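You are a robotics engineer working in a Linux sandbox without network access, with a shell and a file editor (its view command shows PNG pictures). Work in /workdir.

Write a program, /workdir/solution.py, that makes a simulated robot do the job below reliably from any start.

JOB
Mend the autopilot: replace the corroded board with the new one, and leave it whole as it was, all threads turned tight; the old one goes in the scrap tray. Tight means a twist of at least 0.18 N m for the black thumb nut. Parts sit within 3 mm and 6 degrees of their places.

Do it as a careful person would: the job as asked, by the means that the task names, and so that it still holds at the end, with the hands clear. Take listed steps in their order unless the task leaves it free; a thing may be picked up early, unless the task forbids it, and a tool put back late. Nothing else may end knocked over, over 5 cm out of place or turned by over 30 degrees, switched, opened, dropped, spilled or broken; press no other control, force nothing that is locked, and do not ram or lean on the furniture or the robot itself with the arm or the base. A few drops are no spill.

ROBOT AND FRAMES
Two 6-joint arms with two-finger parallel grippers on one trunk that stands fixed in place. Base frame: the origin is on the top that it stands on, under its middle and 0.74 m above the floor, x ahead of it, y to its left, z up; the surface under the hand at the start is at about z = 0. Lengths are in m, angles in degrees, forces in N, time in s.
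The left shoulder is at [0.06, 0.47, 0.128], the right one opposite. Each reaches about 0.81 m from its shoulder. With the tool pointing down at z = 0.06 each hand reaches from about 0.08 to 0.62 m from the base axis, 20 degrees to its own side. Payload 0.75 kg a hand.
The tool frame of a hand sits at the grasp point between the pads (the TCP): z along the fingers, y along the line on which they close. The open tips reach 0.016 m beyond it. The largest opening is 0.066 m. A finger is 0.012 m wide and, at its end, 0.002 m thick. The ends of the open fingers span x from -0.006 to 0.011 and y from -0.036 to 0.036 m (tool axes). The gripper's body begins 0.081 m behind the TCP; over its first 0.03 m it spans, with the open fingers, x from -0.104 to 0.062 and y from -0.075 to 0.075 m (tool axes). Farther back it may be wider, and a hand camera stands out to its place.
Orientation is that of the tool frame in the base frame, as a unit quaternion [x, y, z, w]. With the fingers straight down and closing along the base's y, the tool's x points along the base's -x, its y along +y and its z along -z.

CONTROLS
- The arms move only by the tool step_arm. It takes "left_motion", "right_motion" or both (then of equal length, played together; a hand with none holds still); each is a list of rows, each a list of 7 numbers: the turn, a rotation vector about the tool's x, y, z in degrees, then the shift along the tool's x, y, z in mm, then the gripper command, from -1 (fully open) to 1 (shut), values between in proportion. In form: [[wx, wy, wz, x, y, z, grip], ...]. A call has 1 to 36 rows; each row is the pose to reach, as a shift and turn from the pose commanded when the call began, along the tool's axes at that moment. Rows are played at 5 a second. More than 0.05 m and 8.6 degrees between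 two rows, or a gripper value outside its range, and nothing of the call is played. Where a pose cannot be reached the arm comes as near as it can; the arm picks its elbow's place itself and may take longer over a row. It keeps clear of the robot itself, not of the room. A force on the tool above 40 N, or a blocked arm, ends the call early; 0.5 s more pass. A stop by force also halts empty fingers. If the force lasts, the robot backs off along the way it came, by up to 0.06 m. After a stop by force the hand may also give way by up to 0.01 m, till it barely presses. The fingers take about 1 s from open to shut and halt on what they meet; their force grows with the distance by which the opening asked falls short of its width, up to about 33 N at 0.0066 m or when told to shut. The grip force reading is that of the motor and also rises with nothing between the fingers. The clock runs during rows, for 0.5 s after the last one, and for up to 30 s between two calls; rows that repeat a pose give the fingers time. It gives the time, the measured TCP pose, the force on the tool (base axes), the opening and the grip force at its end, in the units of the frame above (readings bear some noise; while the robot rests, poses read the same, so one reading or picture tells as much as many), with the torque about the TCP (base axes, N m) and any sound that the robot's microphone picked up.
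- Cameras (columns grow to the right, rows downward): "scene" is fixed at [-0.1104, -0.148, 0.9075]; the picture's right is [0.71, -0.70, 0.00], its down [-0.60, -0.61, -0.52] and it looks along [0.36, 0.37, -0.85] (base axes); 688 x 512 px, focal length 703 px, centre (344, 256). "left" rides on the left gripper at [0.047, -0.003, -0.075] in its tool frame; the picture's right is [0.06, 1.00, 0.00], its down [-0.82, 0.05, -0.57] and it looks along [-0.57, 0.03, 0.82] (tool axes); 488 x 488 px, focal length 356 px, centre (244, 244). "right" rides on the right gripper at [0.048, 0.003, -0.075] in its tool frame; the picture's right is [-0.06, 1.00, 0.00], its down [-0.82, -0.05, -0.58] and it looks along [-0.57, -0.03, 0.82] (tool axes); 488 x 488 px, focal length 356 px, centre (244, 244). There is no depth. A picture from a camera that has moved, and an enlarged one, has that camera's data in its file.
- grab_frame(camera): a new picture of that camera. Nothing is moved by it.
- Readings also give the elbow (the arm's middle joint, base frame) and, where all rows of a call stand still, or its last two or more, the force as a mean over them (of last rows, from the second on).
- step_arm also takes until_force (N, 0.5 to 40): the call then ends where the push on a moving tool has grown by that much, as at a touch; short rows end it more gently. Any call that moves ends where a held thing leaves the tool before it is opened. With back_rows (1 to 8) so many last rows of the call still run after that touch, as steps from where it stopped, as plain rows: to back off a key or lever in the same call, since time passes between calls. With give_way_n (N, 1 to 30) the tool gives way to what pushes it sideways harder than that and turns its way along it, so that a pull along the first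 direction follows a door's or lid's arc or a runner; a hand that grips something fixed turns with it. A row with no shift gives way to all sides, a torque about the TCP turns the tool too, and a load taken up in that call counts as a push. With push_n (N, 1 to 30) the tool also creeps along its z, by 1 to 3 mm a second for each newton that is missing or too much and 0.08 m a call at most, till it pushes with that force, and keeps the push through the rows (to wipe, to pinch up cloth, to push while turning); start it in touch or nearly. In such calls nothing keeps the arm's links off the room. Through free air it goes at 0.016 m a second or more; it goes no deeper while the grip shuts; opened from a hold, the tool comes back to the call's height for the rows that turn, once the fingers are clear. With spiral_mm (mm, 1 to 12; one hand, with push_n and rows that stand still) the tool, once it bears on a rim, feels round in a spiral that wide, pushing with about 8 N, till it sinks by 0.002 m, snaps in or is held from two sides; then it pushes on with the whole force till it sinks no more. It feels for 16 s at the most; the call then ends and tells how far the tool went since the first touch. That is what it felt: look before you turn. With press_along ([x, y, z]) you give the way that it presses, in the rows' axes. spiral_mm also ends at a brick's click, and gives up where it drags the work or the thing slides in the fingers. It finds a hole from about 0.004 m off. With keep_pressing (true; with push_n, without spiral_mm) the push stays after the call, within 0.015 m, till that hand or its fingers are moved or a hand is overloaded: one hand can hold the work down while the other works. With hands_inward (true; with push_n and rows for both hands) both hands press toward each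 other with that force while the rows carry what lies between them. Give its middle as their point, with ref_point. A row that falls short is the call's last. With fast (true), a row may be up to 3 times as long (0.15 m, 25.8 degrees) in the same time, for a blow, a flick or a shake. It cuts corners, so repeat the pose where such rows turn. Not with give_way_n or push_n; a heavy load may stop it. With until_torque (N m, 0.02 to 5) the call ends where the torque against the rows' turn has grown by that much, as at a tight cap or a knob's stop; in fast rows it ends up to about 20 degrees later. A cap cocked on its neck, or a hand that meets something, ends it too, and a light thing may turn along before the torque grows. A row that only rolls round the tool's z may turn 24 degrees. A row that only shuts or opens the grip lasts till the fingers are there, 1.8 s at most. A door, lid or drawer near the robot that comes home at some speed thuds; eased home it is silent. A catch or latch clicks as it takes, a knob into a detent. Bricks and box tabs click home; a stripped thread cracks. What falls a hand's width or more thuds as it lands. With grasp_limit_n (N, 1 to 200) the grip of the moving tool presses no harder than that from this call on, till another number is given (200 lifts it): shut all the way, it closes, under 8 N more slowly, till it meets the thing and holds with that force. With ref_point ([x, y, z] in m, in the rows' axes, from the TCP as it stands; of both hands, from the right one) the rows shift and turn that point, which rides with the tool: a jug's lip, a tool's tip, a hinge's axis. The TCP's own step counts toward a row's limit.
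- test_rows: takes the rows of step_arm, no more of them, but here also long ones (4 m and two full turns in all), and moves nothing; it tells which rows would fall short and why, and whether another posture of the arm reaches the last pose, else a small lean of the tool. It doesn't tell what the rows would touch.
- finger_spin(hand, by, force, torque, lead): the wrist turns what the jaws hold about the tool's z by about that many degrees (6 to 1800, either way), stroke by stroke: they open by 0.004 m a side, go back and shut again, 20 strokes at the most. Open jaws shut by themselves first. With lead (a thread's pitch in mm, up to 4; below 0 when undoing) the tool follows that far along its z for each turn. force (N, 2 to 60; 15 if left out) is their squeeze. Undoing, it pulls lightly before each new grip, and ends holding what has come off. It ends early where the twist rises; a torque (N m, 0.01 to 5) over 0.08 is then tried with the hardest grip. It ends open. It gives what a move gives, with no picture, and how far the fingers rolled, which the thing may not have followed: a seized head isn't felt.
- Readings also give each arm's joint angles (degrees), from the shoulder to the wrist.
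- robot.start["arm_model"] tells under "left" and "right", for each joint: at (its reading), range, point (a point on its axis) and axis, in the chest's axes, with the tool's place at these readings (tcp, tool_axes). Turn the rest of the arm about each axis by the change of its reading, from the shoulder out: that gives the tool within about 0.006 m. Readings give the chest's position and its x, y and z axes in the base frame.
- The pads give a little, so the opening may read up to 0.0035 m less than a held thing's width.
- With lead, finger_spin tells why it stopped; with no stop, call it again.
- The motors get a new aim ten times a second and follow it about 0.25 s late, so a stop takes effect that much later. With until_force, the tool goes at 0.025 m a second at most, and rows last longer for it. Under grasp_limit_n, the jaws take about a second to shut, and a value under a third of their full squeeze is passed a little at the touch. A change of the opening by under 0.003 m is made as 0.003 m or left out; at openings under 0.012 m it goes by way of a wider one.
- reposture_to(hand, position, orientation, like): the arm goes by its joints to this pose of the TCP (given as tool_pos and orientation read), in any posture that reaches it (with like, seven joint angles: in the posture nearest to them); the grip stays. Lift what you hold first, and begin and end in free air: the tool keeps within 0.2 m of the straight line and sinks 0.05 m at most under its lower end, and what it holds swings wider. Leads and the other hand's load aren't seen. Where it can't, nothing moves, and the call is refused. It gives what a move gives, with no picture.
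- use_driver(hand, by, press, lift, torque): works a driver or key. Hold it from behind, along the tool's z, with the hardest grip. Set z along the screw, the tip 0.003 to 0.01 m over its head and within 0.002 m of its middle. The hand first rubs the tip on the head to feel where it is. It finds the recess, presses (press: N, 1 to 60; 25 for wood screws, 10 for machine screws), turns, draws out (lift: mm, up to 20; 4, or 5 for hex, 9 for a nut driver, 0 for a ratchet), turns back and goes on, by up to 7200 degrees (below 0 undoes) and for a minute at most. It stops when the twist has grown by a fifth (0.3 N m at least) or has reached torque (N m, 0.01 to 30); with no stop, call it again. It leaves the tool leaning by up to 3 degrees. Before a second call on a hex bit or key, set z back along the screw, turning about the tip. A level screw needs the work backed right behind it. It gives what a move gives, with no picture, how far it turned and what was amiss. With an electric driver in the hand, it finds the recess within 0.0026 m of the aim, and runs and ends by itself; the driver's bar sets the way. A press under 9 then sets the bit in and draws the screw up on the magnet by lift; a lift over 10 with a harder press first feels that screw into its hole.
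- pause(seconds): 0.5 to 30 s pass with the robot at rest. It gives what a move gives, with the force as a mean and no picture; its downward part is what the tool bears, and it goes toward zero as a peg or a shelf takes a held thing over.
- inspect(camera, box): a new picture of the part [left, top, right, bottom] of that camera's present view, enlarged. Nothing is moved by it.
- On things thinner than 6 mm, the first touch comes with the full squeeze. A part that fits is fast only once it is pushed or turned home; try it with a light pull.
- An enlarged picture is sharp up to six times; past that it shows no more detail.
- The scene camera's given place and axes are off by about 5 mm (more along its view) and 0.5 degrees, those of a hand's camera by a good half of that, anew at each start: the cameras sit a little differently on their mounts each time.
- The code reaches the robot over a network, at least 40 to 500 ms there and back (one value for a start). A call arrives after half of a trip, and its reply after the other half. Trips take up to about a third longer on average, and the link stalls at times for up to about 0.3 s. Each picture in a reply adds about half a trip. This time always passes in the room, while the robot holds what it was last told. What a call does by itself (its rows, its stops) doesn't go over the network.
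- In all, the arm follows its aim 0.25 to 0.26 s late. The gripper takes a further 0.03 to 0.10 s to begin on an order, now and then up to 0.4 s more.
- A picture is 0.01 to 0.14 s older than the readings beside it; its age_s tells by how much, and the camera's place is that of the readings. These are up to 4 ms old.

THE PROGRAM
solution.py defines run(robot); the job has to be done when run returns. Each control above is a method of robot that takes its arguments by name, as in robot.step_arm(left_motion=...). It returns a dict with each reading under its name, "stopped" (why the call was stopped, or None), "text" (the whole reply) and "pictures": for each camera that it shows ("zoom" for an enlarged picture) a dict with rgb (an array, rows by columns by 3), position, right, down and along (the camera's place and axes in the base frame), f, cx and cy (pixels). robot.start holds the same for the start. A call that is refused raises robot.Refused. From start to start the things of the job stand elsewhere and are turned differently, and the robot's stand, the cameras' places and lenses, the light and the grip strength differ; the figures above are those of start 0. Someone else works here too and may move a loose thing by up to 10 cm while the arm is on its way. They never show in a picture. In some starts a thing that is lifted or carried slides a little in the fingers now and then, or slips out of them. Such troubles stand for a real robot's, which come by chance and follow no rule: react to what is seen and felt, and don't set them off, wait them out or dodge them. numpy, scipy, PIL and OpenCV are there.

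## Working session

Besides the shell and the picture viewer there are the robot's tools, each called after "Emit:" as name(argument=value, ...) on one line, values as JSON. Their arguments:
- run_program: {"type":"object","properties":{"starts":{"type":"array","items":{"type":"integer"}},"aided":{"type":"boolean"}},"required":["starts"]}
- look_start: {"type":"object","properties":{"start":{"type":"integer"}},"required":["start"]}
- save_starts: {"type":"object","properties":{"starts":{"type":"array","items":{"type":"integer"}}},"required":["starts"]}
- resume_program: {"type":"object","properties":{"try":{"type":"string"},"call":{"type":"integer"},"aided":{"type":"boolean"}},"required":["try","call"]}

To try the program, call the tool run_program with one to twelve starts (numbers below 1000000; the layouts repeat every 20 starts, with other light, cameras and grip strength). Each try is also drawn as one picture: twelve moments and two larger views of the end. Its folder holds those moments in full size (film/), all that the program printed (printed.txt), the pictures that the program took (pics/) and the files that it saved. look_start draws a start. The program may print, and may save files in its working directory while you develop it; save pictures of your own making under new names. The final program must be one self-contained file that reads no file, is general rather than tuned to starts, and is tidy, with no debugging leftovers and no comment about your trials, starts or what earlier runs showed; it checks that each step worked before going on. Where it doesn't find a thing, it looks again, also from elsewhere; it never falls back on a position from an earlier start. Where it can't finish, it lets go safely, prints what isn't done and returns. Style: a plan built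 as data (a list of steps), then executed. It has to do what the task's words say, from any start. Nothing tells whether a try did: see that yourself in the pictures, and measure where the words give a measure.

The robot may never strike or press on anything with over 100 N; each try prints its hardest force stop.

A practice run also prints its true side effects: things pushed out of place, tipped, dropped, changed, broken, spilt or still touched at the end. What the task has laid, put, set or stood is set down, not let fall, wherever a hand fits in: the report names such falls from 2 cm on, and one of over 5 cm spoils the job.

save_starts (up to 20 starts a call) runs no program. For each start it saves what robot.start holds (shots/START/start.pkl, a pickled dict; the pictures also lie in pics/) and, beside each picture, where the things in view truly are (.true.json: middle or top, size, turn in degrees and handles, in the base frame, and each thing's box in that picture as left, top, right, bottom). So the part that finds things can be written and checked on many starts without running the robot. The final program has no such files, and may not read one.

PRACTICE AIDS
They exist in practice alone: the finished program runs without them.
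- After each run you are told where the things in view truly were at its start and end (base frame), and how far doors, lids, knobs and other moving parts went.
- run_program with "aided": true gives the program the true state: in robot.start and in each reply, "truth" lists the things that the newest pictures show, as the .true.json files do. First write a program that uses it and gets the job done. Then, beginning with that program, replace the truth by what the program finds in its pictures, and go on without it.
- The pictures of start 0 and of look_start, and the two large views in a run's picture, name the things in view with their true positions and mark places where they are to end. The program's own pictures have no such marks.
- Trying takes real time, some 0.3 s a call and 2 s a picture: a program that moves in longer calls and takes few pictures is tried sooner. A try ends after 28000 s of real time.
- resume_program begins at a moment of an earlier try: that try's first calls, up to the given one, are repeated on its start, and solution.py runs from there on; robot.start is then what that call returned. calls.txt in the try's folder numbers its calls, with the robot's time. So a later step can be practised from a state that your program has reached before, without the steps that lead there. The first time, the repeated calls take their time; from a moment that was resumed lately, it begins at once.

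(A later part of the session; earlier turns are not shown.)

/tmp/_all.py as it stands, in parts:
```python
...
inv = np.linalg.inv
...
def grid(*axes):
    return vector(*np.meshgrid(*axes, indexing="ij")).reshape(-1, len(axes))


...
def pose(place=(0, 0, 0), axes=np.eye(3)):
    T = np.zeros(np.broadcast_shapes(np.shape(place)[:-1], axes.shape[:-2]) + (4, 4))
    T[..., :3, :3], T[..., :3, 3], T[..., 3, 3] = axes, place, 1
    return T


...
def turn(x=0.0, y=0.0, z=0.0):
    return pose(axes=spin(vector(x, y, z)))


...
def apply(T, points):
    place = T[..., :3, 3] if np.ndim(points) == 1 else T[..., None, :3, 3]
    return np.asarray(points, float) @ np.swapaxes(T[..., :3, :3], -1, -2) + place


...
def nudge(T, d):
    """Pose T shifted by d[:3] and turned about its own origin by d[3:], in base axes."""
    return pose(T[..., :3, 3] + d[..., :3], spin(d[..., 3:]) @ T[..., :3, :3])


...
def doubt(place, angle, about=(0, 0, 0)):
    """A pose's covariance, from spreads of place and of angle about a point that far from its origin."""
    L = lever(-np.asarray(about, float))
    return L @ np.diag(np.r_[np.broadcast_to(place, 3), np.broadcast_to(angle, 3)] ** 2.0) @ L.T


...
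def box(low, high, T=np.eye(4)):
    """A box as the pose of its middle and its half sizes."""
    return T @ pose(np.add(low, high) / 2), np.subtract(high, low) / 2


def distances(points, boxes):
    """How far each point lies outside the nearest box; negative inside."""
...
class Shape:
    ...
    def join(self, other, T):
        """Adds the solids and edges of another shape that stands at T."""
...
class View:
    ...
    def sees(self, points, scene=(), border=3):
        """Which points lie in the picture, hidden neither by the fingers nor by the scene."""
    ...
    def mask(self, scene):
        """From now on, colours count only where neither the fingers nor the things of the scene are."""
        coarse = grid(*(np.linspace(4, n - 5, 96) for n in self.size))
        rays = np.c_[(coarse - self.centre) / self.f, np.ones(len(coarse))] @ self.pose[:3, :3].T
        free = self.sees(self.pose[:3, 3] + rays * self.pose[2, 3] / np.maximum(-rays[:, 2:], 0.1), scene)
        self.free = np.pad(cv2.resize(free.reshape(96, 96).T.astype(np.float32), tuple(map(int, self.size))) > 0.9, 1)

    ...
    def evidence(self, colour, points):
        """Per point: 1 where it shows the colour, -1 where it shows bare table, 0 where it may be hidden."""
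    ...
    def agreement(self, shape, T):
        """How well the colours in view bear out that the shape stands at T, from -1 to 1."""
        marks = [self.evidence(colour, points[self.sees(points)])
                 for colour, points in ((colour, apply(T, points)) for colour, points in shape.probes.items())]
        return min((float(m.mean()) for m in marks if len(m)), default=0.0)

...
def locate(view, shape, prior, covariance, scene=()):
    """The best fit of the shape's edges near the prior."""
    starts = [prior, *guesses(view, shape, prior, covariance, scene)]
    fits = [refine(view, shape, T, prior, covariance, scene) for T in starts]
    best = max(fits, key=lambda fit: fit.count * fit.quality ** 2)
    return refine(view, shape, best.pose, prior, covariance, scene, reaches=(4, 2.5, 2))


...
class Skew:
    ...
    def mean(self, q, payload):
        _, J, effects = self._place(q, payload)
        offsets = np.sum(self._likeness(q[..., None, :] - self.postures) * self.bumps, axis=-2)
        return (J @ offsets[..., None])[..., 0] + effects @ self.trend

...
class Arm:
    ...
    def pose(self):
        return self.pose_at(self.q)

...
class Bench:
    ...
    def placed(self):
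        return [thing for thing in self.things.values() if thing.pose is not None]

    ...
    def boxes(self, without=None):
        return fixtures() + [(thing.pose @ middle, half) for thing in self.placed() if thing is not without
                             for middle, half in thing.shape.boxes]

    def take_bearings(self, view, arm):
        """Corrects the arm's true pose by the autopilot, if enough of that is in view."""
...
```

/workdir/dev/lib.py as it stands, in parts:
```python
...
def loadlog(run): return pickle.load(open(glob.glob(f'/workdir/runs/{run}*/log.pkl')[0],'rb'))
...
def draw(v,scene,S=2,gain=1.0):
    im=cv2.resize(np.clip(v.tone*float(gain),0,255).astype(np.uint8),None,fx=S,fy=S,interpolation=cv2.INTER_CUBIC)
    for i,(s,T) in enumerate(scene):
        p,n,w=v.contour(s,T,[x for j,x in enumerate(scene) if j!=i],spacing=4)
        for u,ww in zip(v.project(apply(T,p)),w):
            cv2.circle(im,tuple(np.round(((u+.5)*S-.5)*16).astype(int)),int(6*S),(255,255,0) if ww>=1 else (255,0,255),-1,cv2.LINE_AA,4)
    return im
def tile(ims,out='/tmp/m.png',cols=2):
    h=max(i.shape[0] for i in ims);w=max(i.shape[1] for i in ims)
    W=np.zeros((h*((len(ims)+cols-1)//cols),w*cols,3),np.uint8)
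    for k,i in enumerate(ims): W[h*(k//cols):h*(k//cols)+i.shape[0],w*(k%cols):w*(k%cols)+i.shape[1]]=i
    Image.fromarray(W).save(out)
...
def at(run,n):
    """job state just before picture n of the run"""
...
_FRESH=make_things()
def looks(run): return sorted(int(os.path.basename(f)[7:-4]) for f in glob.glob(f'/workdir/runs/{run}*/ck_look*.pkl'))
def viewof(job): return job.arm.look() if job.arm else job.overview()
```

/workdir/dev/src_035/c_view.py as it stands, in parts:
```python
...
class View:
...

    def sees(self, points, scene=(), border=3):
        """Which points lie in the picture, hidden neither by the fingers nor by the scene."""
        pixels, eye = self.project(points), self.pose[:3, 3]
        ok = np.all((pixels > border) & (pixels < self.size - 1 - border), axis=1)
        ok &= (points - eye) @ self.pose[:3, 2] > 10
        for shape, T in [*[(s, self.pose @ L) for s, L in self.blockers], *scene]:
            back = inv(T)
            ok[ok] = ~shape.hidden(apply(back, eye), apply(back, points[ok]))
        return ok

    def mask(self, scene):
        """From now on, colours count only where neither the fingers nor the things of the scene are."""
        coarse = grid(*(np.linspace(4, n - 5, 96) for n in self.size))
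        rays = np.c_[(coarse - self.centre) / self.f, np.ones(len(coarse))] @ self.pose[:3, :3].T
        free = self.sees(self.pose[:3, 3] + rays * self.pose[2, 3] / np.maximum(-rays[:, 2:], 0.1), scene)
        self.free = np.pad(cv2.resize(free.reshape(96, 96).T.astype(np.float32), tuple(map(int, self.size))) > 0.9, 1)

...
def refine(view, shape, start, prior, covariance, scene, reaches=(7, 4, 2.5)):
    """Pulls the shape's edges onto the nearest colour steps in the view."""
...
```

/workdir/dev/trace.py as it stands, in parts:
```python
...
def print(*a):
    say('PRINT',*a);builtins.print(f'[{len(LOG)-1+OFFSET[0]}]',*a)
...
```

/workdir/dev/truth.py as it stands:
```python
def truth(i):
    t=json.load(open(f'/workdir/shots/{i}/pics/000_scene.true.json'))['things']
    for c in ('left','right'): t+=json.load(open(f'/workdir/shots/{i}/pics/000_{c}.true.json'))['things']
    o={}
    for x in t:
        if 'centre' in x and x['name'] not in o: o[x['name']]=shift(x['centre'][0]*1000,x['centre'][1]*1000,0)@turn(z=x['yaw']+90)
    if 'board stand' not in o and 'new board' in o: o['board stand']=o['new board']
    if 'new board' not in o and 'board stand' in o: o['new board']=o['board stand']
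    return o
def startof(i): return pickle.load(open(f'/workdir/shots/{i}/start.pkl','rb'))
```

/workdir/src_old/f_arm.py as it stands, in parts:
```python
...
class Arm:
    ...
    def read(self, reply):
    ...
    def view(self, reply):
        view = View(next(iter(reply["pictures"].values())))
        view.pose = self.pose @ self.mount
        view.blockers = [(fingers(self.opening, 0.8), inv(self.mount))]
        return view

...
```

View /tmp/m.png

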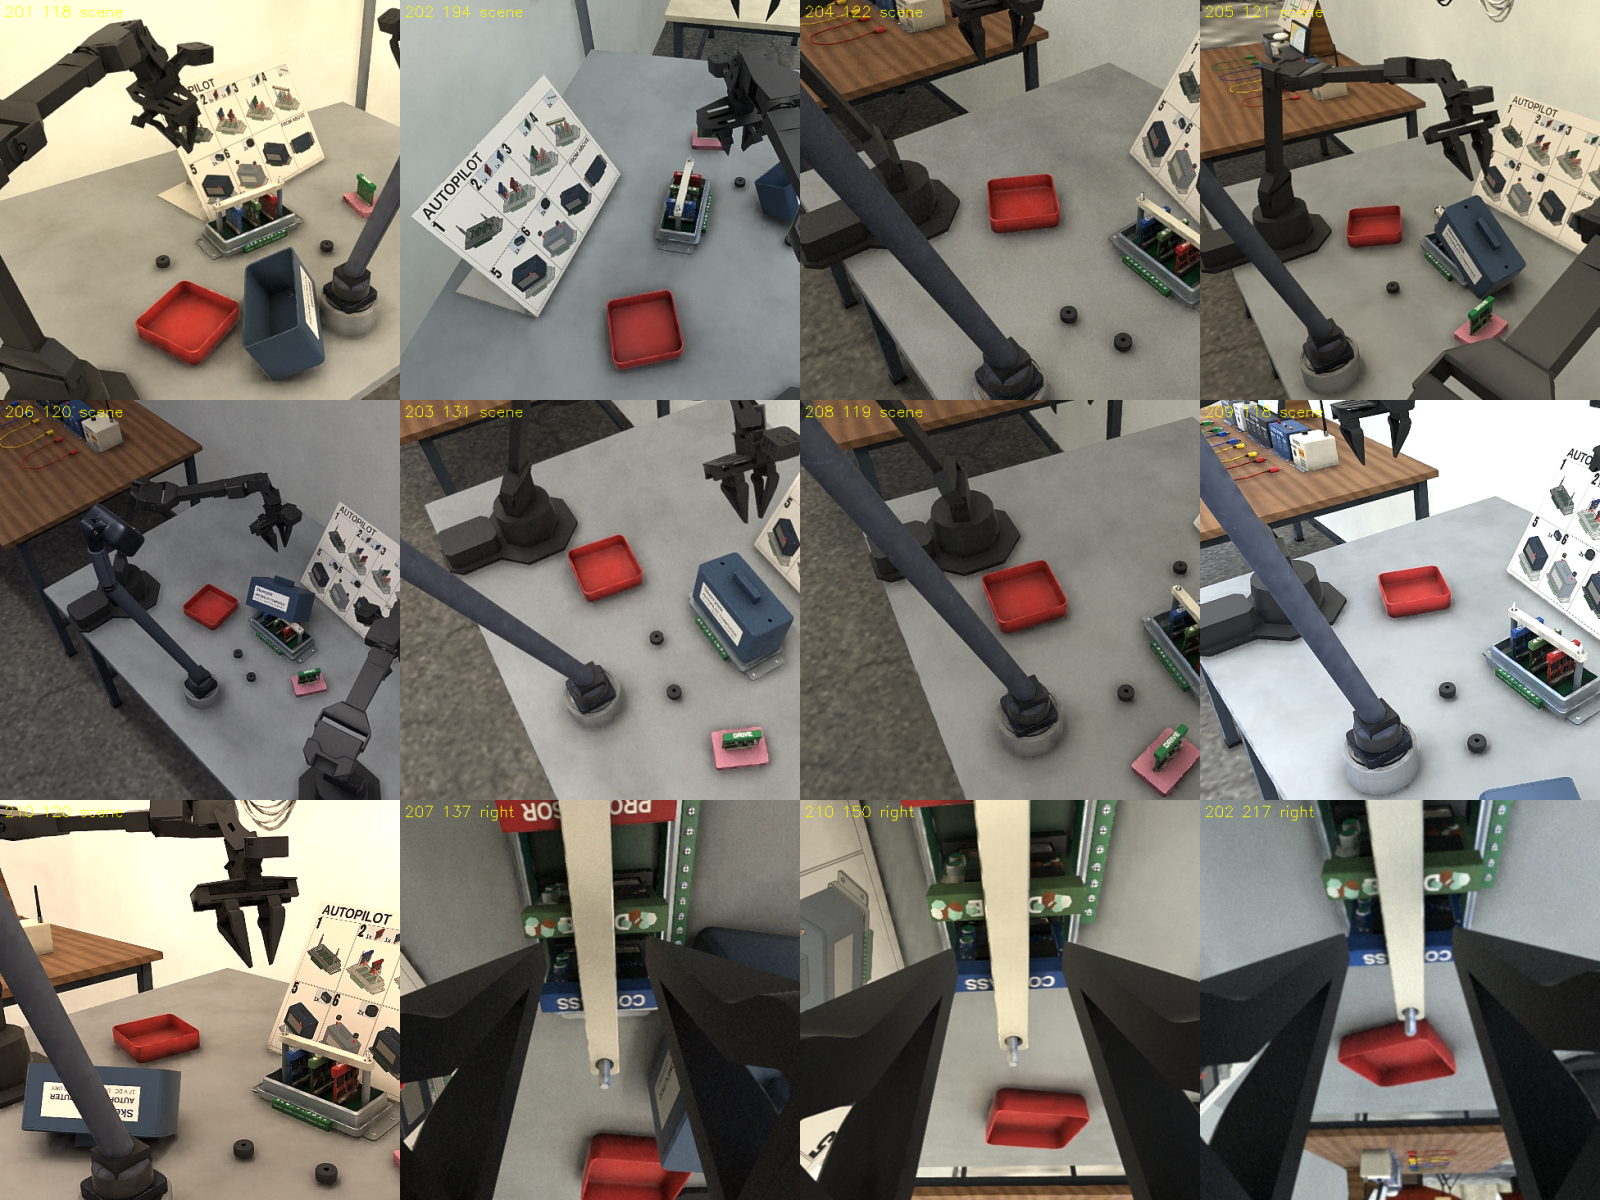

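```bash
cd /workdir && cat >> dev/lib.py <<'E'
_LOGS={}
def at2(run,n):
    """like at(), pictures from log.pkl"""
    if run not in _LOGS: _LOGS.clear();_LOGS[run]=loadlog(run)
    L=_LOGS[run];d=glob.glob(f'/workdir/runs/{run}*')[0]
    class R:
        def grab_frame(s,camera): return L[n][2]
    class U(pickle.Unpickler):
        def persistent_load(s,i): return R() if i=='R' else globals()[i]
    _,job,off=U(open(f'{d}/ck_look{n}.pkl','rb')).load()
    job.off=off;job.cam=L[n][1]['camera'];job.truth=L[n][2].get('truth',[])
    job.arm=dict(zip(('left','right'),job.arms)).get(job.cam)
    for t in job.bench.things.values():
        f=_FRESH[t.name];t.shape=f.shape;t.grasps=f.grasps
        for k,v in f.__dict__.items(): t.__dict__.setdefault(k,v)
    return job
E
cat > /tmp/a.py <<'E'
exec(open('/workdir/dev/lib.py').read())
cases=[];ims=[]
for run in range(200,212):
    r=f'032_start{run}';best={}
    for n in looks(r):
        job=at2(r,n)
        for name in ('cover','bar'):
            t=job.bench[name]
            if t.slipped and t.lost:
                tr=[x for x in job.truth if name in x['name'] and 'centre' in x]
                v=viewof(job)
                if job.arm: job.bench.take_bearings(v,job.arm)
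                cases.append((run,n,name,job.cam,tr[0] if tr else None,{k:getattr(v,k) for k in ('pose','white')}))
                print(run,n,name,job.cam,(tr[0]['centre'],tr[0]['tilt'],tr[0].get('box')) if tr else None)
pickle.dump(cases,open('/tmp/cases.pkl','wb'))
E
OMP_NUM_THREADS=1 python3 /tmp/a.py | awk '{k=$1" "$3; c[k]++; if($5!="None") s[k]=s[k]" "$2$4} END{for(k in c) print k, c[k], s[k]}' | sort
```

```text
200 bar 1  154left
200 cover 1  121left
201 cover 24  118left 120left 122left 125right 128left 131right 134left 137right 140left 143right 146left 148scene 150left 152left 154left 157right 160left 163right 166left 169right 172left 175right 178left 180scene
202 bar 2  217left 219left
202 cover 2  194left 196left
203 cover 2  114left 131left
204 cover 16  122right 124right 126right 128right 131left 134right 137left 140right 143left 146right 149left 151scene 153right 155right 157right 159right
205 cover 24  121left 123left 125left 128right 131left 134right 137left 140right 143left 146right 149left 151scene 153left 155left 157left 160right 163left 166right 169left 172right 175left 178right 181left 183scene
206 cover 24  120left 122left 124left 127right 130left 133right 136left 139right 142left 145right 148left 150scene 152left 154left 156left 159right 162left 165right 168left 171right 174left 177right 180left 182scene
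207 bar 1  137right
207 cover 1  120left
208 bar 1  138left
208 cover 2  119right 121right
209 bar 1  144right
209 cover 5  118right 120right 122right 124right 127left
210 bar 1  150right
210 cover 5  120left 122left 124left 127right 130left
211 bar 1  154right
211 cover 1  117right
```

```bash
cd /workdir && cat > /tmp/sil.py <<'E'
def rays_of(view,pixels):
    return np.c_[(pixels - view.centre) / view.f, np.ones(len(pixels))] @ view.pose[:3, :3].T

def anneal(view, half, colour, rng, N=500, rounds=24, M=1000):
    eye = view.pose[:3, 3]
    pixels = grid(*(np.arange(4, n - 4, 3) for n in view.size))
    rays = rays_of(view,pixels)
    spots = eye + rays * eye[2] / np.maximum(-rays[:, 2:], 0.01)
    patch = pixels[(view.evidence(colour, spots) > 0) & (distances(spots, [box((-100, -600, -9), (760, 600, 9))]) < 0)]
    if len(patch) < 40:
        return None
    rays = rays_of(view,rng.choice(patch, M) + rng.normal(size=(M, 2)) * rng.choice([3, 12, 50], (M, 1)))
    marks = view.evidence(colour, eye + 200 * rays) - 0.25 * view.sees(eye + 200 * rays)
    axes = Rotation.from_quat(rng.normal(size=(4*N, 4))).as_matrix()
    heights = np.abs(axes[:, 2]) @ half + rng.exponential(20, 4*N)
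    ways = rays_of(view,rng.choice(patch, 4*N))
    poses = pose(eye + ways * ((heights - eye[2]) / ways[:, 2])[:, None], axes)
    for spread in np.geomspace(25, 1, rounds):
        back = inv(poses).astype(np.float32)
        slopes = back[:, :3, :3] @ rays.T.astype(np.float32)
        middle, reach = -apply(back, eye).astype(np.float32)[..., None] / slopes, half.astype(np.float32)[:, None] / np.abs(slopes)
        hit = (middle - reach).max(axis=1) < (middle + reach).min(axis=1)
        lowest = poses[:, 2, 3] - np.abs(poses[:, 2, :3]) @ half
        score = hit @ marks - 3 * np.maximum(-lowest - 4, 0) - 0.1 * np.maximum(lowest, 0) - 3 * np.maximum(lowest - 110, 0)
        best = poses[np.argsort(-score)[:N // 10]]
        poses = np.r_[best, nudge(np.repeat(best, 9, axis=0), rng.normal(size=(N - len(best), 6)) * spread)]
    return best[0], score.max()/M, len(patch)
E
cat > /tmp/a.py <<'E'
exec(open('/workdir/dev/lib.py').read());exec(open('/tmp/sil.py').read())
sel=eval(sys.argv[1]);ims=[]
for run,n,name in sel:
    job=at2(f'032_start{run}',n);v=viewof(job);b=job.bench;t=b[name]
    if job.arm: b.take_bearings(v,job.arm)
    scene=[x for x in b.scene(t)]
    v.mask([(o.shape,o.pose) for o in b.placed() if o.root is not b.autopilot and not o.lost])
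    middle,half=t.shape.boxes[0];t0=time.time()
    r=anneal(v,half,{'cover':'blue','bar':'cream'}[name],np.random.default_rng(0));t1=time.time()
    tr=[x for x in job.truth if name in x['name'] and 'centre' in x]
    if r is None: print(run,n,'none');ims.append(draw(v,[],1,1.3));continue
    B,sc,npx=r
    fits=[locate(v,t.shape,T,doubt(8,6,middle[:3,3]@T[:3,:3].T),scene) for T in (B@turn(z=a)@turn(y=c)@inv(middle) for a in (0,180) for c in (0,90,180,270))]
    f=max(fits,key=lambda f:f.count*f.quality**2)
    c=apply(f.pose,(0,0,54 if name=='cover' else 6))
    print(run,n,name,f'sc {sc:.2f} px {npx} t {t1-t0:.1f} {time.time()-t1:.1f} | q',' '.join(f'{x.quality:.2f}/{x.count:.0f}' for x in sorted(fits,key=lambda f:-f.count*f.quality**2)[:3]),f'agr {v.agreement(t.shape,f.pose):.2f} tilt {np.degrees(np.arccos(f.pose[2,2])):.0f}',*([tr[0]['tilt'],'err',np.round(c-np.array(tr[0]['centre'])*1000-job.off)] if tr else []))
    ims.append(draw(v,[(t.shape,f.pose)],1,1.3))
tile([cv2.resize(i[:488,:488],(380,380),interpolation=cv2.INTER_AREA) for i in ims],cols=4)
E
OMP_NUM_THREADS=1 python3 /tmp/a.py "[(201,118,'cover'),(201,128,'cover'),(202,196,'cover'),(203,131,'cover'),(204,124,'cover'),(205,121,'cover'),(205,123,'cover'),(206,120,'cover'),(208,119,'cover'),(209,127,'cover'),(210,120,'cover'),(210,130,'cover'),(202,219,'bar'),(207,137,'bar'),(209,144,'bar'),(210,150,'bar')]"
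```

```text
201 118 cover sc 0.14 px 455 t 0.4 1.7 | q 0.90/42 0.90/42 0.72/51 agr 0.00 tilt 92 152 err [  1. -63.  22.]
201 128 cover sc 0.48 px 2424 t 0.3 3.8 | q 0.93/103 0.89/102 0.67/106 agr 0.64 tilt 154 152 err [ 0.  1. -0.]
202 196 cover sc 0.48 px 1268 t 0.3 3.1 | q 0.63/57 0.62/59 0.62/55 agr 1.00 tilt 137 152 err [-3.  4.  9.]
203 131 cover sc 0.54 px 3595 t 0.3 3.8 | q 0.60/124 0.66/89 0.60/106 agr 1.00 tilt 106 9 err [  3.   1. -20.]
204 124 cover sc 0.35 px 234 t 0.3 0.4 | q 0.64/19 0.60/19 0.60/18 agr 1.00 tilt 86 90 err [ 42. -17.  59.]
205 121 cover sc 0.50 px 3011 t 0.2 4.0 | q 0.42/137 0.36/160 0.42/111 agr 0.57 tilt 160 32 err [ 11.  10. -28.]
205 123 cover sc 0.59 px 3517 t 0.3 5.6 | q 0.38/115 0.44/71 0.42/71 agr 0.65 tilt 91 32 err [-14.  60.  -3.]
206 120 cover sc 0.52 px 2754 t 0.3 5.3 | q 0.90/318 0.88/220 0.92/158 agr 1.00 tilt 39 39 err [-0. -0. -0.]
208 119 cover sc 0.46 px 1368 t 0.3 4.3 | q 0.90/279 0.91/163 0.74/122 agr 0.52 tilt 90 90 err [ 1. -0. -0.]
209 127 cover sc 0.37 px 634 t 0.3 1.0 | q 0.81/88 0.81/87 0.90/45 agr 0.92 tilt 92 90 err [4. 7. 5.]
210 120 cover sc 0.15 px 335 t 0.2 1.7 | q 0.42/34 0.42/34 0.45/28 agr 0.00 tilt 146 152 err [73. 19. 31.]
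210 130 cover sc 0.59 px 3037 t 0.2 4.3 | q 0.75/227 0.80/144 0.58/256 agr 0.50 tilt 153 152 err [  1.  -5. -10.]
202 219 bar sc 0.16 px 159 t 0.2 0.4 | q 0.76/77 0.77/70 0.76/69 agr 0.14 tilt 121 180 err [ 7.  4. 17.]
207 137 bar sc 0.30 px 467 t 0.2 1.6 | q 0.72/110 0.69/109 0.65/105 agr 0.00 tilt 115 15 err [ 6. -7. 22.]
209 144 bar sc 0.23 px 543 t 0.2 0.5 | q 0.66/48 0.64/47 0.60/48 agr 0.62 tilt 108 0 err [ -7.   9. -32.]
210 150 bar sc 0.24 px 249 t 0.2 0.7 | q 0.59/88 0.59/88 0.58/88 agr 0.50 tilt 76 90 err [ 7. -7. 43.]
```

View /tmp/m.png

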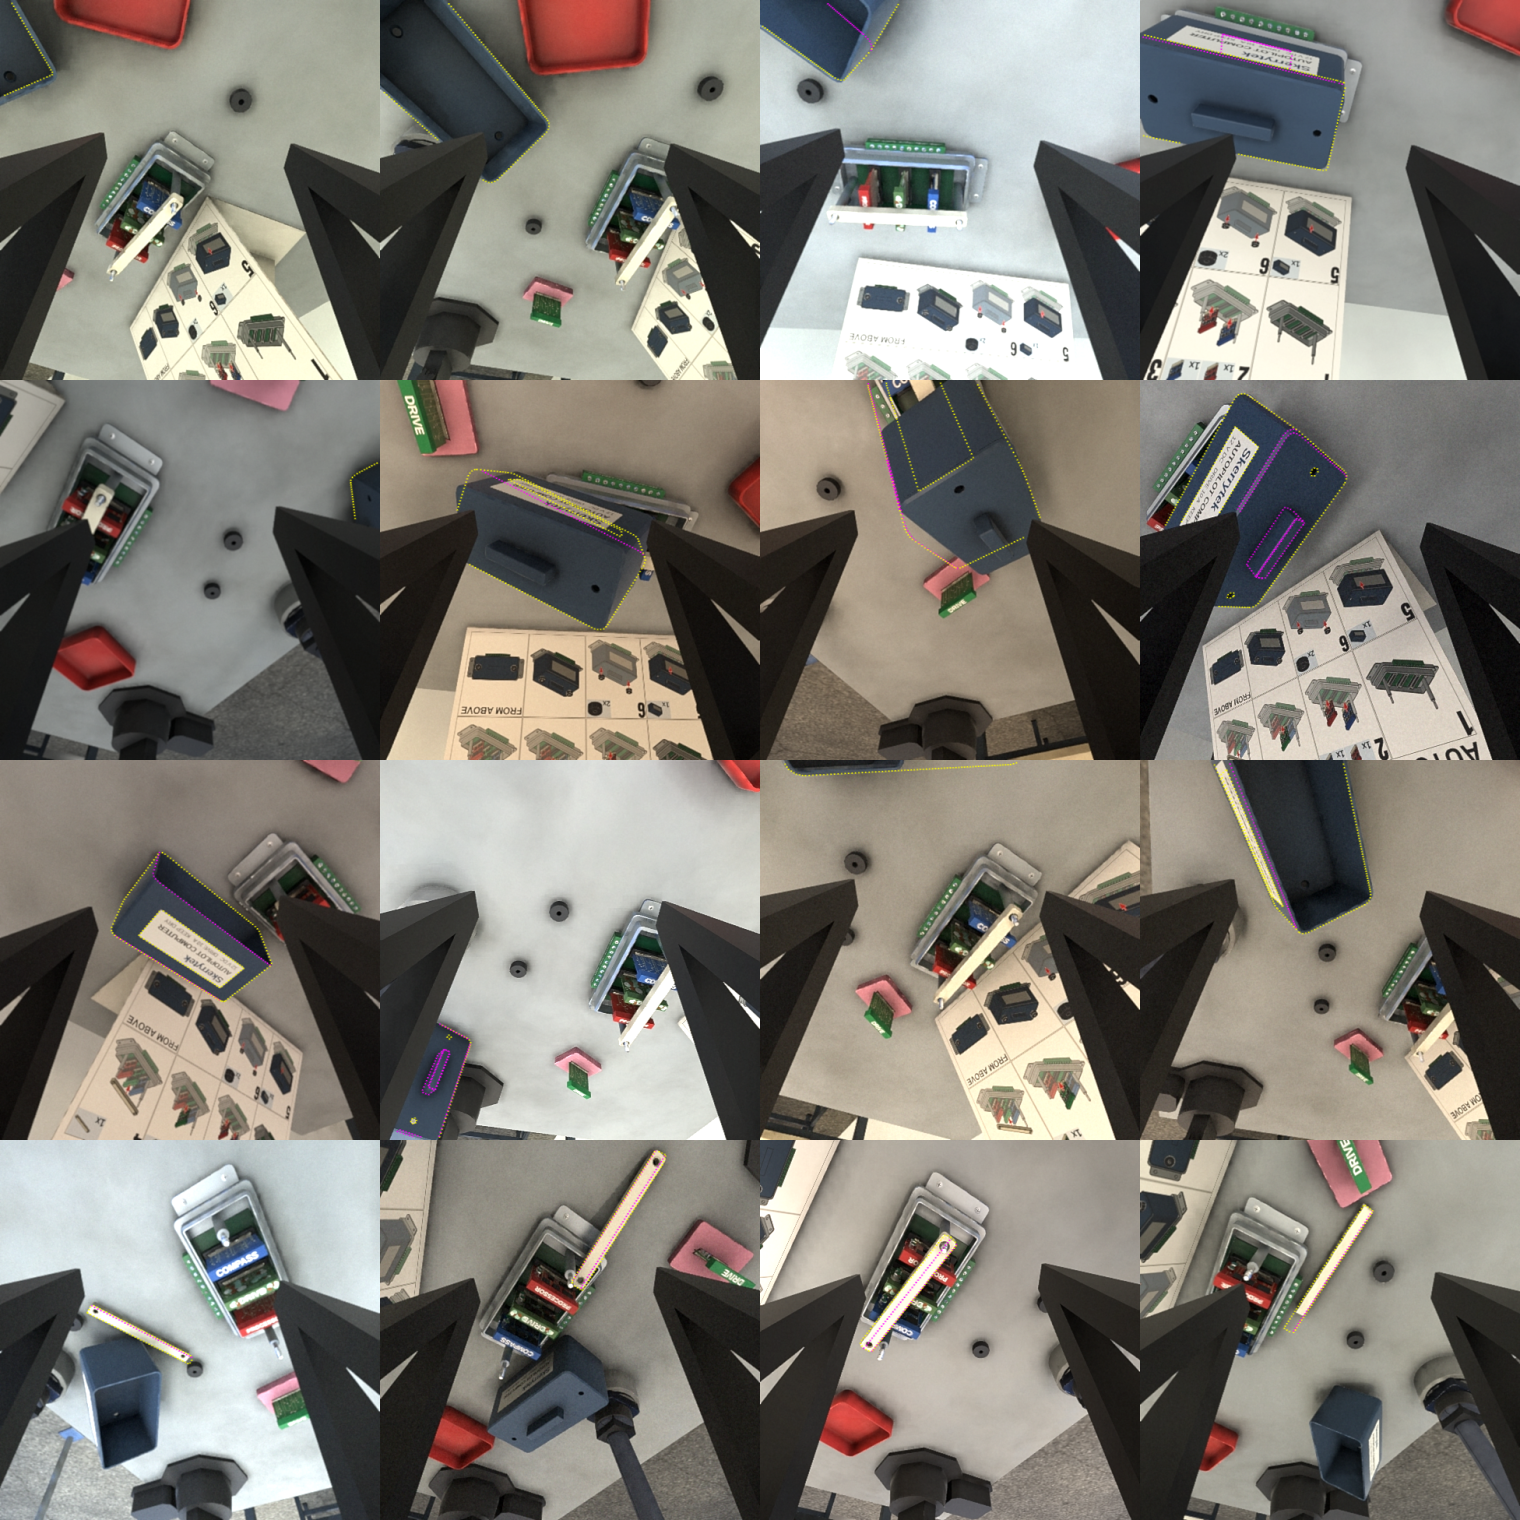

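```bash
cd /workdir && python3 - <<'E'
p='src/c_view.py';s=open(p).read()
s=s.replace('''    def sees(self, points, scene=(), border=3):''','''    def on_table(self, pixels):
        """Where the rays through these pixels meet the table's plane, or end far off."""
        rays = np.c_[(pixels - self.centre) / self.f, np.ones(len(pixels))] @ self.pose[:3, :3].T
        return self.pose[:3, 3] + rays * self.pose[2, 3] / np.maximum(-rays[:, 2:], 0.1)

    def sees(self, points, scene=(), border=3):''',1)
s=s.replace('''        coarse = grid(*(np.linspace(4, n - 5, 96) for n in self.size))
        rays = np.c_[(coarse - self.centre) / self.f, np.ones(len(coarse))] @ self.pose[:3, :3].T
        free = self.sees(self.pose[:3, 3] + rays * self.pose[2, 3] / np.maximum(-rays[:, 2:], 0.1), scene)
''','''        free = self.sees(self.on_table(grid(*(np.linspace(4, n - 5, 96) for n in self.size))), scene)
''',1)
s+='''

class Patch:
    """The largest patch of a colour on the table: rays through and round it, marked by what they meet."""

    def __init__(self, view, colour, rng, count=800):
        spots = view.on_table(grid(*(np.arange(0, n, 2) for n in view.size)))
        match = (view.evidence(colour, spots) > 0) & (np.abs(spots[:, :2] - (330, 0)) < (450, 620)).all(axis=1)
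        image = match.reshape((view.size + 1) // 2).T.astype(np.uint8)
        outlines = cv2.findContours(image, cv2.RETR_EXTERNAL, cv2.CHAIN_APPROX_SIMPLE)[0]
        hull = cv2.convexHull(max(outlines, key=cv2.contourArea, default=np.zeros((1, 1, 2), np.int32)))
        image = cv2.fillConvexPoly(np.zeros_like(image), hull, 1)
        pixels = 2 * rng.choice(np.argwhere(image.T), count)
        pixels = np.round(pixels + rng.normal(size=(count, 2)) * rng.choice([3, 12, 50], (count, 1))).astype(int)
        inside = np.pad(image.T, 1)[tuple(np.clip(pixels // 2 + 1, 0, np.add(image.T.shape, 1)).T)]
        spots = view.on_table(pixels)
        self.view, self.eye, self.area = view, view.pose[:3, 3], 4 * image.sum()
        self.rays = (spots - self.eye).astype(np.float32)
        self.marks = np.where(inside, 1, view.evidence(colour, spots) - 0.4 * view.sees(spots)) * self.area ** 0.5 / count

    def score(self, poses, half):
        """How well boxes of that half size cover the patch, and nothing else."""
        back = inv(poses).astype(np.float32)
        slopes = back[:, :3, :3] @ self.rays.T + 1e-6
        middle, reach = -np.float32(apply(back, self.eye))[..., None] / slopes, np.float32(half)[:, None] / abs(slopes)
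        return ((middle - reach).max(axis=1) < (middle + reach).min(axis=1)) @ self.marks


def anneal(patches, half, rng, count=400):
    """The pose, however turned, at which a box that lies on or near the table explains the patches best."""
    first = max(patches, key=lambda patch: patch.area)
    axes = Rotation.from_quat(rng.normal(size=(4 * count, 4))).as_matrix()
    heights = np.abs(axes[:, 2]) @ half + rng.exponential(20, len(axes))
    rays = rng.choice(first.rays[first.marks > 0], len(axes))
    poses = pose(first.eye + rays * ((heights - first.eye[2]) / rays[:, 2])[:, None], axes)
    for spread in np.geomspace(25, 0.7, 28):
        lowest = poses[:, 2, 3] - np.abs(poses[:, 2, :3]) @ half
        score = sum(patch.score(poses, half) for patch in patches) - 0.5 * np.maximum(np.abs(lowest - 50) - 54, 0)
        best = poses[np.argsort(0.01 * lowest - score)[:count // 10]]
        poses = np.r_[best, nudge(np.repeat(best, 9, axis=0), rng.normal(size=(9 * len(best), 6)) * spread)]
    return best[0]
'''
open(p,'w').write(s)
E
cat > /tmp/a.py <<'E'
exec(open('/workdir/dev/lib.py').read())
sel=eval(sys.argv[1]);ims=[];rng=np.random.default_rng(0)
for run,ns,name in sel:
    patches=[]
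    for n in ns:
        job=at2(f'032_start{run}',n);v=viewof(job);b=job.bench;t=b[name]
        if job.arm: b.take_bearings(v,job.arm)
        scene=b.scene(t)
        v.mask([(o.shape,o.pose) for o in b.placed() if o.root is not b.autopilot and not o.lost])
        p=Patch(v,{'cover':'blue','bar':'cream'}[name],rng)
        if p.area>600: patches.append(p)
    middle,half=t.shape.boxes[0]
    tr=[x for x in job.truth if name in x['name'] and 'centre' in x]
    v=max(patches,key=lambda p:p.area).view
    for k in range(2):
        t0=time.time();B=anneal(patches,half,rng);t1=time.time()
        starts=[B@turn(z=a)@turn(y=c)@inv(middle) for a in (0,180) for c in (0,90,180,270)]
        fits=[refine(v,t.shape,T,T,doubt(6,6,T[:3,:3]@middle[:3,3]),scene,(12,7,4,2.5)) for T in starts]
        f=max(fits,key=lambda f:f.count*f.quality**2);t2=time.time()
        f=locate(v,t.shape,f.pose,doubt(6,5,f.pose[:3,:3]@middle[:3,3]),scene)
        c=apply(f.pose,(0,0,54 if name=='cover' else 6))
        print(run,ns,name,f'sc {sum(p.score(B[None],half)[0] for p in patches):.1f} px {[int(p.area) for p in patches]} t {t1-t0:.1f} {t2-t1:.1f} | q',' '.join(f'{x.quality:.2f}/{x.count:.0f}' for x in sorted(fits,key=lambda f:-f.count*f.quality**2)[:2]+[f]),f'seen {v.sees(apply(f.pose,t.shape.frame)).mean():.2f} tilt {np.degrees(np.arccos(f.pose[2,2])):.0f}',*([tr[0]['tilt'],'err',np.round(c-np.array(tr[0]['centre'])*1000-job.off)] if tr else []))
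    ims.append(draw(v,[(t.shape,f.pose)],1,1.3))
tile([cv2.resize(i[:488,:488],(380,380),interpolation=cv2.INTER_AREA) for i in ims],cols=4)
E
OMP_NUM_THREADS=1 python3 /tmp/a.py "[(201,[118,120,128],'cover'),(202,[194,196],'cover'),(203,[131],'cover'),(205,[121],'cover'),(205,[121,123],'cover'),(205,[121,123,125],'cover'),(206,[120],'cover'),(208,[119],'cover'),(210,[130],'cover'),(202,[219],'bar'),(202,[217,219],'bar'),(207,[137],'bar'),(209,[144],'bar'),(210,[150],'bar')]"
```

```text
Traceback (most recent call last):
  File "/tmp/a.py", line 10, in <module>
    p=Patch(v,{'cover':'blue','bar':'cream'}[name],rng)
  File "/tmp/_all.py", line 510, in __init__
    image = cv2.fillConvexPoly(np.zeros_like(image), hull, 1)
cv2.error: OpenCV(4.12.0) :-1: error: (-5:Bad argument) in function 'fillConvexPoly'
> Overload resolution failed:
>  - Layout of the output array img is incompatible with cv::Mat
>  - Expected Ptr<cv::UMat> for argument 'img'
```

```bash
cd /workdir && python3 - <<'E'
p='src/c_view.py';s=open(p).read()
a=s.index("        image = match.reshape(");b=s.index("        self.rays = (spots")
s=s[:a]+'''        image = match.reshape((view.size + 1) // 2).astype(np.uint8)
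        outlines = cv2.findContours(image, cv2.RETR_EXTERNAL, cv2.CHAIN_APPROX_SIMPLE)[0]
        hull = cv2.convexHull(max(outlines, key=cv2.contourArea, default=np.zeros((1, 1, 2), np.int32)))
        image = cv2.fillConvexPoly(np.zeros_like(image), hull, 1)
        around = rng.normal(size=(count, 2)) * rng.choice([1.5, 6, 25], (count, 1))
        cells = np.round(rng.choice(np.argwhere(image), count) + around).astype(int)
        inside = np.pad(image, 1)[tuple(np.clip(cells + 1, 0, np.add(image.shape, 1)).T)]
        spots = view.on_table(2 * cells)
        self.view, self.eye, self.area = view, view.pose[:3, 3], 4.0 * image.sum()
'''+s[b:]
open(p,'w').write(s)
E
OMP_NUM_THREADS=1 python3 /tmp/a.py "[(201,[118,120,128],'cover'),(202,[194,196],'cover'),(203,[131],'cover'),(205,[121],'cover'),(205,[121,123],'cover'),(205,[121,123,125],'cover'),(206,[120],'cover'),(208,[119],'cover'),(210,[130],'cover'),(202,[219],'bar'),(202,[217,219],'bar'),(207,[137],'bar'),(209,[144],'bar'),(210,[150],'bar')]"
```

```text
201 [118, 120, 128] cover sc 191.2 px [6228, 932, 29916] t 0.5 0.1 | q 0.93/103 0.93/103 0.93/103 seen 0.68 tilt 153 152 err [-0. -0.  0.]
201 [118, 120, 128] cover sc 191.3 px [6228, 932, 29916] t 0.5 0.2 | q 0.93/103 0.93/103 0.93/103 seen 0.68 tilt 152 152 err [-0. -0.  0.]
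202 [194, 196] cover sc 163.7 px [14108, 11176] t 0.3 0.1 | q 0.78/99 0.75/69 0.78/99 seen 0.34 tilt 152 152 err [-1.  1.  0.]
202 [194, 196] cover sc 163.6 px [14108, 11176] t 0.3 0.1 | q 0.78/99 0.75/70 0.78/99 seen 0.34 tilt 152 152 err [-1.  1.  0.]
203 [131] cover sc 167.5 px [39568] t 0.1 0.2 | q 0.97/166 0.51/245 0.97/166 seen 0.91 tilt 171 9 err [ -3.   0. -23.]
203 [131] cover sc 167.5 px [39568] t 0.2 0.2 | q 0.97/166 0.51/244 0.97/166 seen 0.91 tilt 171 9 err [ -3.   0. -23.]
205 [121] cover sc 144.3 px [33760] t 0.1 0.2 | q 0.51/103 0.40/149 0.58/108 seen 0.93 tilt 90 32 err [ 7.  6. -8.]
205 [121] cover sc 144.4 px [33760] t 0.1 0.2 | q 0.82/333 0.77/199 0.82/333 seen 0.91 tilt 32 32 err [-0.  1. -0.]
205 [121, 123] cover sc 298.2 px [33760, 32712] t 0.3 0.2 | q 0.82/333 0.91/162 0.82/333 seen 0.91 tilt 32 32 err [-0.  1. -0.]
205 [121, 123] cover sc 298.3 px [33760, 32712] t 0.3 0.2 | q 0.82/333 0.91/162 0.82/333 seen 0.91 tilt 32 32 err [-0.  1. -0.]
205 [121, 123, 125] cover sc 444.0 px [33760, 32712, 33080] t 0.5 0.2 | q 0.82/333 0.90/162 0.82/333 seen 0.91 tilt 32 32 err [-0.  1. -0.]
205 [121, 123, 125] cover sc 443.2 px [33760, 32712, 33080] t 0.4 0.2 | q 0.82/333 0.90/162 0.82/333 seen 0.91 tilt 32 32 err [-0.  1. -0.]
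206 [120] cover sc 159.4 px [37076] t 0.2 0.1 | q 0.90/317 0.89/219 0.90/318 seen 0.77 tilt 39 39 err [-0. -0. -0.]
206 [120] cover sc 159.4 px [37076] t 0.1 0.1 | q 0.90/317 0.71/123 0.90/318 seen 0.77 tilt 39 39 err [-0. -0. -0.]
208 [119] cover sc 102.4 px [19076] t 0.1 0.1 | q 0.90/279 0.91/163 0.90/279 seen 1.00 tilt 90 90 err [ 1. -0. -0.]
208 [119] cover sc 102.2 px [19076] t 0.2 0.1 | q 0.90/279 0.91/163 0.90/279 seen 1.00 tilt 90 90 err [ 1. -0. -0.]
210 [130] cover sc 138.9 px [29172] t 0.1 0.1 | q 0.67/115 0.65/114 0.68/128 seen 0.75 tilt 156 152 err [-0. -1. -3.]
210 [130] cover sc 138.7 px [29172] t 0.1 0.1 | q 0.75/152 0.68/115 0.80/144 seen 0.73 tilt 117 152 err [12.  6.  4.]
202 [219] bar sc 11.5 px [872] t 0.2 0.1 | q 0.73/83 0.73/83 0.71/83 seen 1.00 tilt 59 180 err [11.  7. 25.]
202 [219] bar sc 11.2 px [872] t 0.1 0.1 | q 0.52/48 0.49/46 0.50/48 seen 0.50 tilt 133 180 err [-37.  72.   6.]
202 [217, 219] bar sc 11.4 px [872] t 0.1 0.1 | q 0.75/71 0.75/71 0.73/71 seen 1.00 tilt 57 180 err [17. 32. 47.]
202 [217, 219] bar sc 11.0 px [872] t 0.1 0.1 | q 0.61/60 0.56/61 0.61/62 seen 0.83 tilt 132 180 err [-12.  33.  13.]
207 [137] bar sc 30.5 px [4028] t 0.1 0.1 | q 0.74/112 0.68/130 0.73/113 seen 1.00 tilt 117 15 err [ 3. -4. 12.]
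207 [137] bar sc 30.2 px [4028] t 0.1 0.1 | q 0.68/78 0.71/69 0.67/86 seen 1.00 tilt 139 15 err [-1.  2. -4.]
209 [144] bar sc 37.9 px [5296] t 0.2 0.1 | q 0.45/69 0.44/66 0.45/66 seen 0.96 tilt 81 0 err [  4. -81.  72.]
209 [144] bar sc 37.9 px [5296] t 0.1 0.1 | q 0.40/79 0.42/70 0.42/89 seen 1.00 tilt 88 0 err [-10. -70.  78.]
210 [150] bar sc 21.4 px [2240] t 0.2 0.1 | q 0.82/93 0.81/94 0.79/91 seen 1.00 tilt 100 90 err [ 4. -6. 29.]
210 [150] bar sc 21.0 px [2240] t 0.2 0.1 | q 0.61/92 0.62/89 0.65/92 seen 1.00 tilt 73 90 err [-0. -2. 13.]
```

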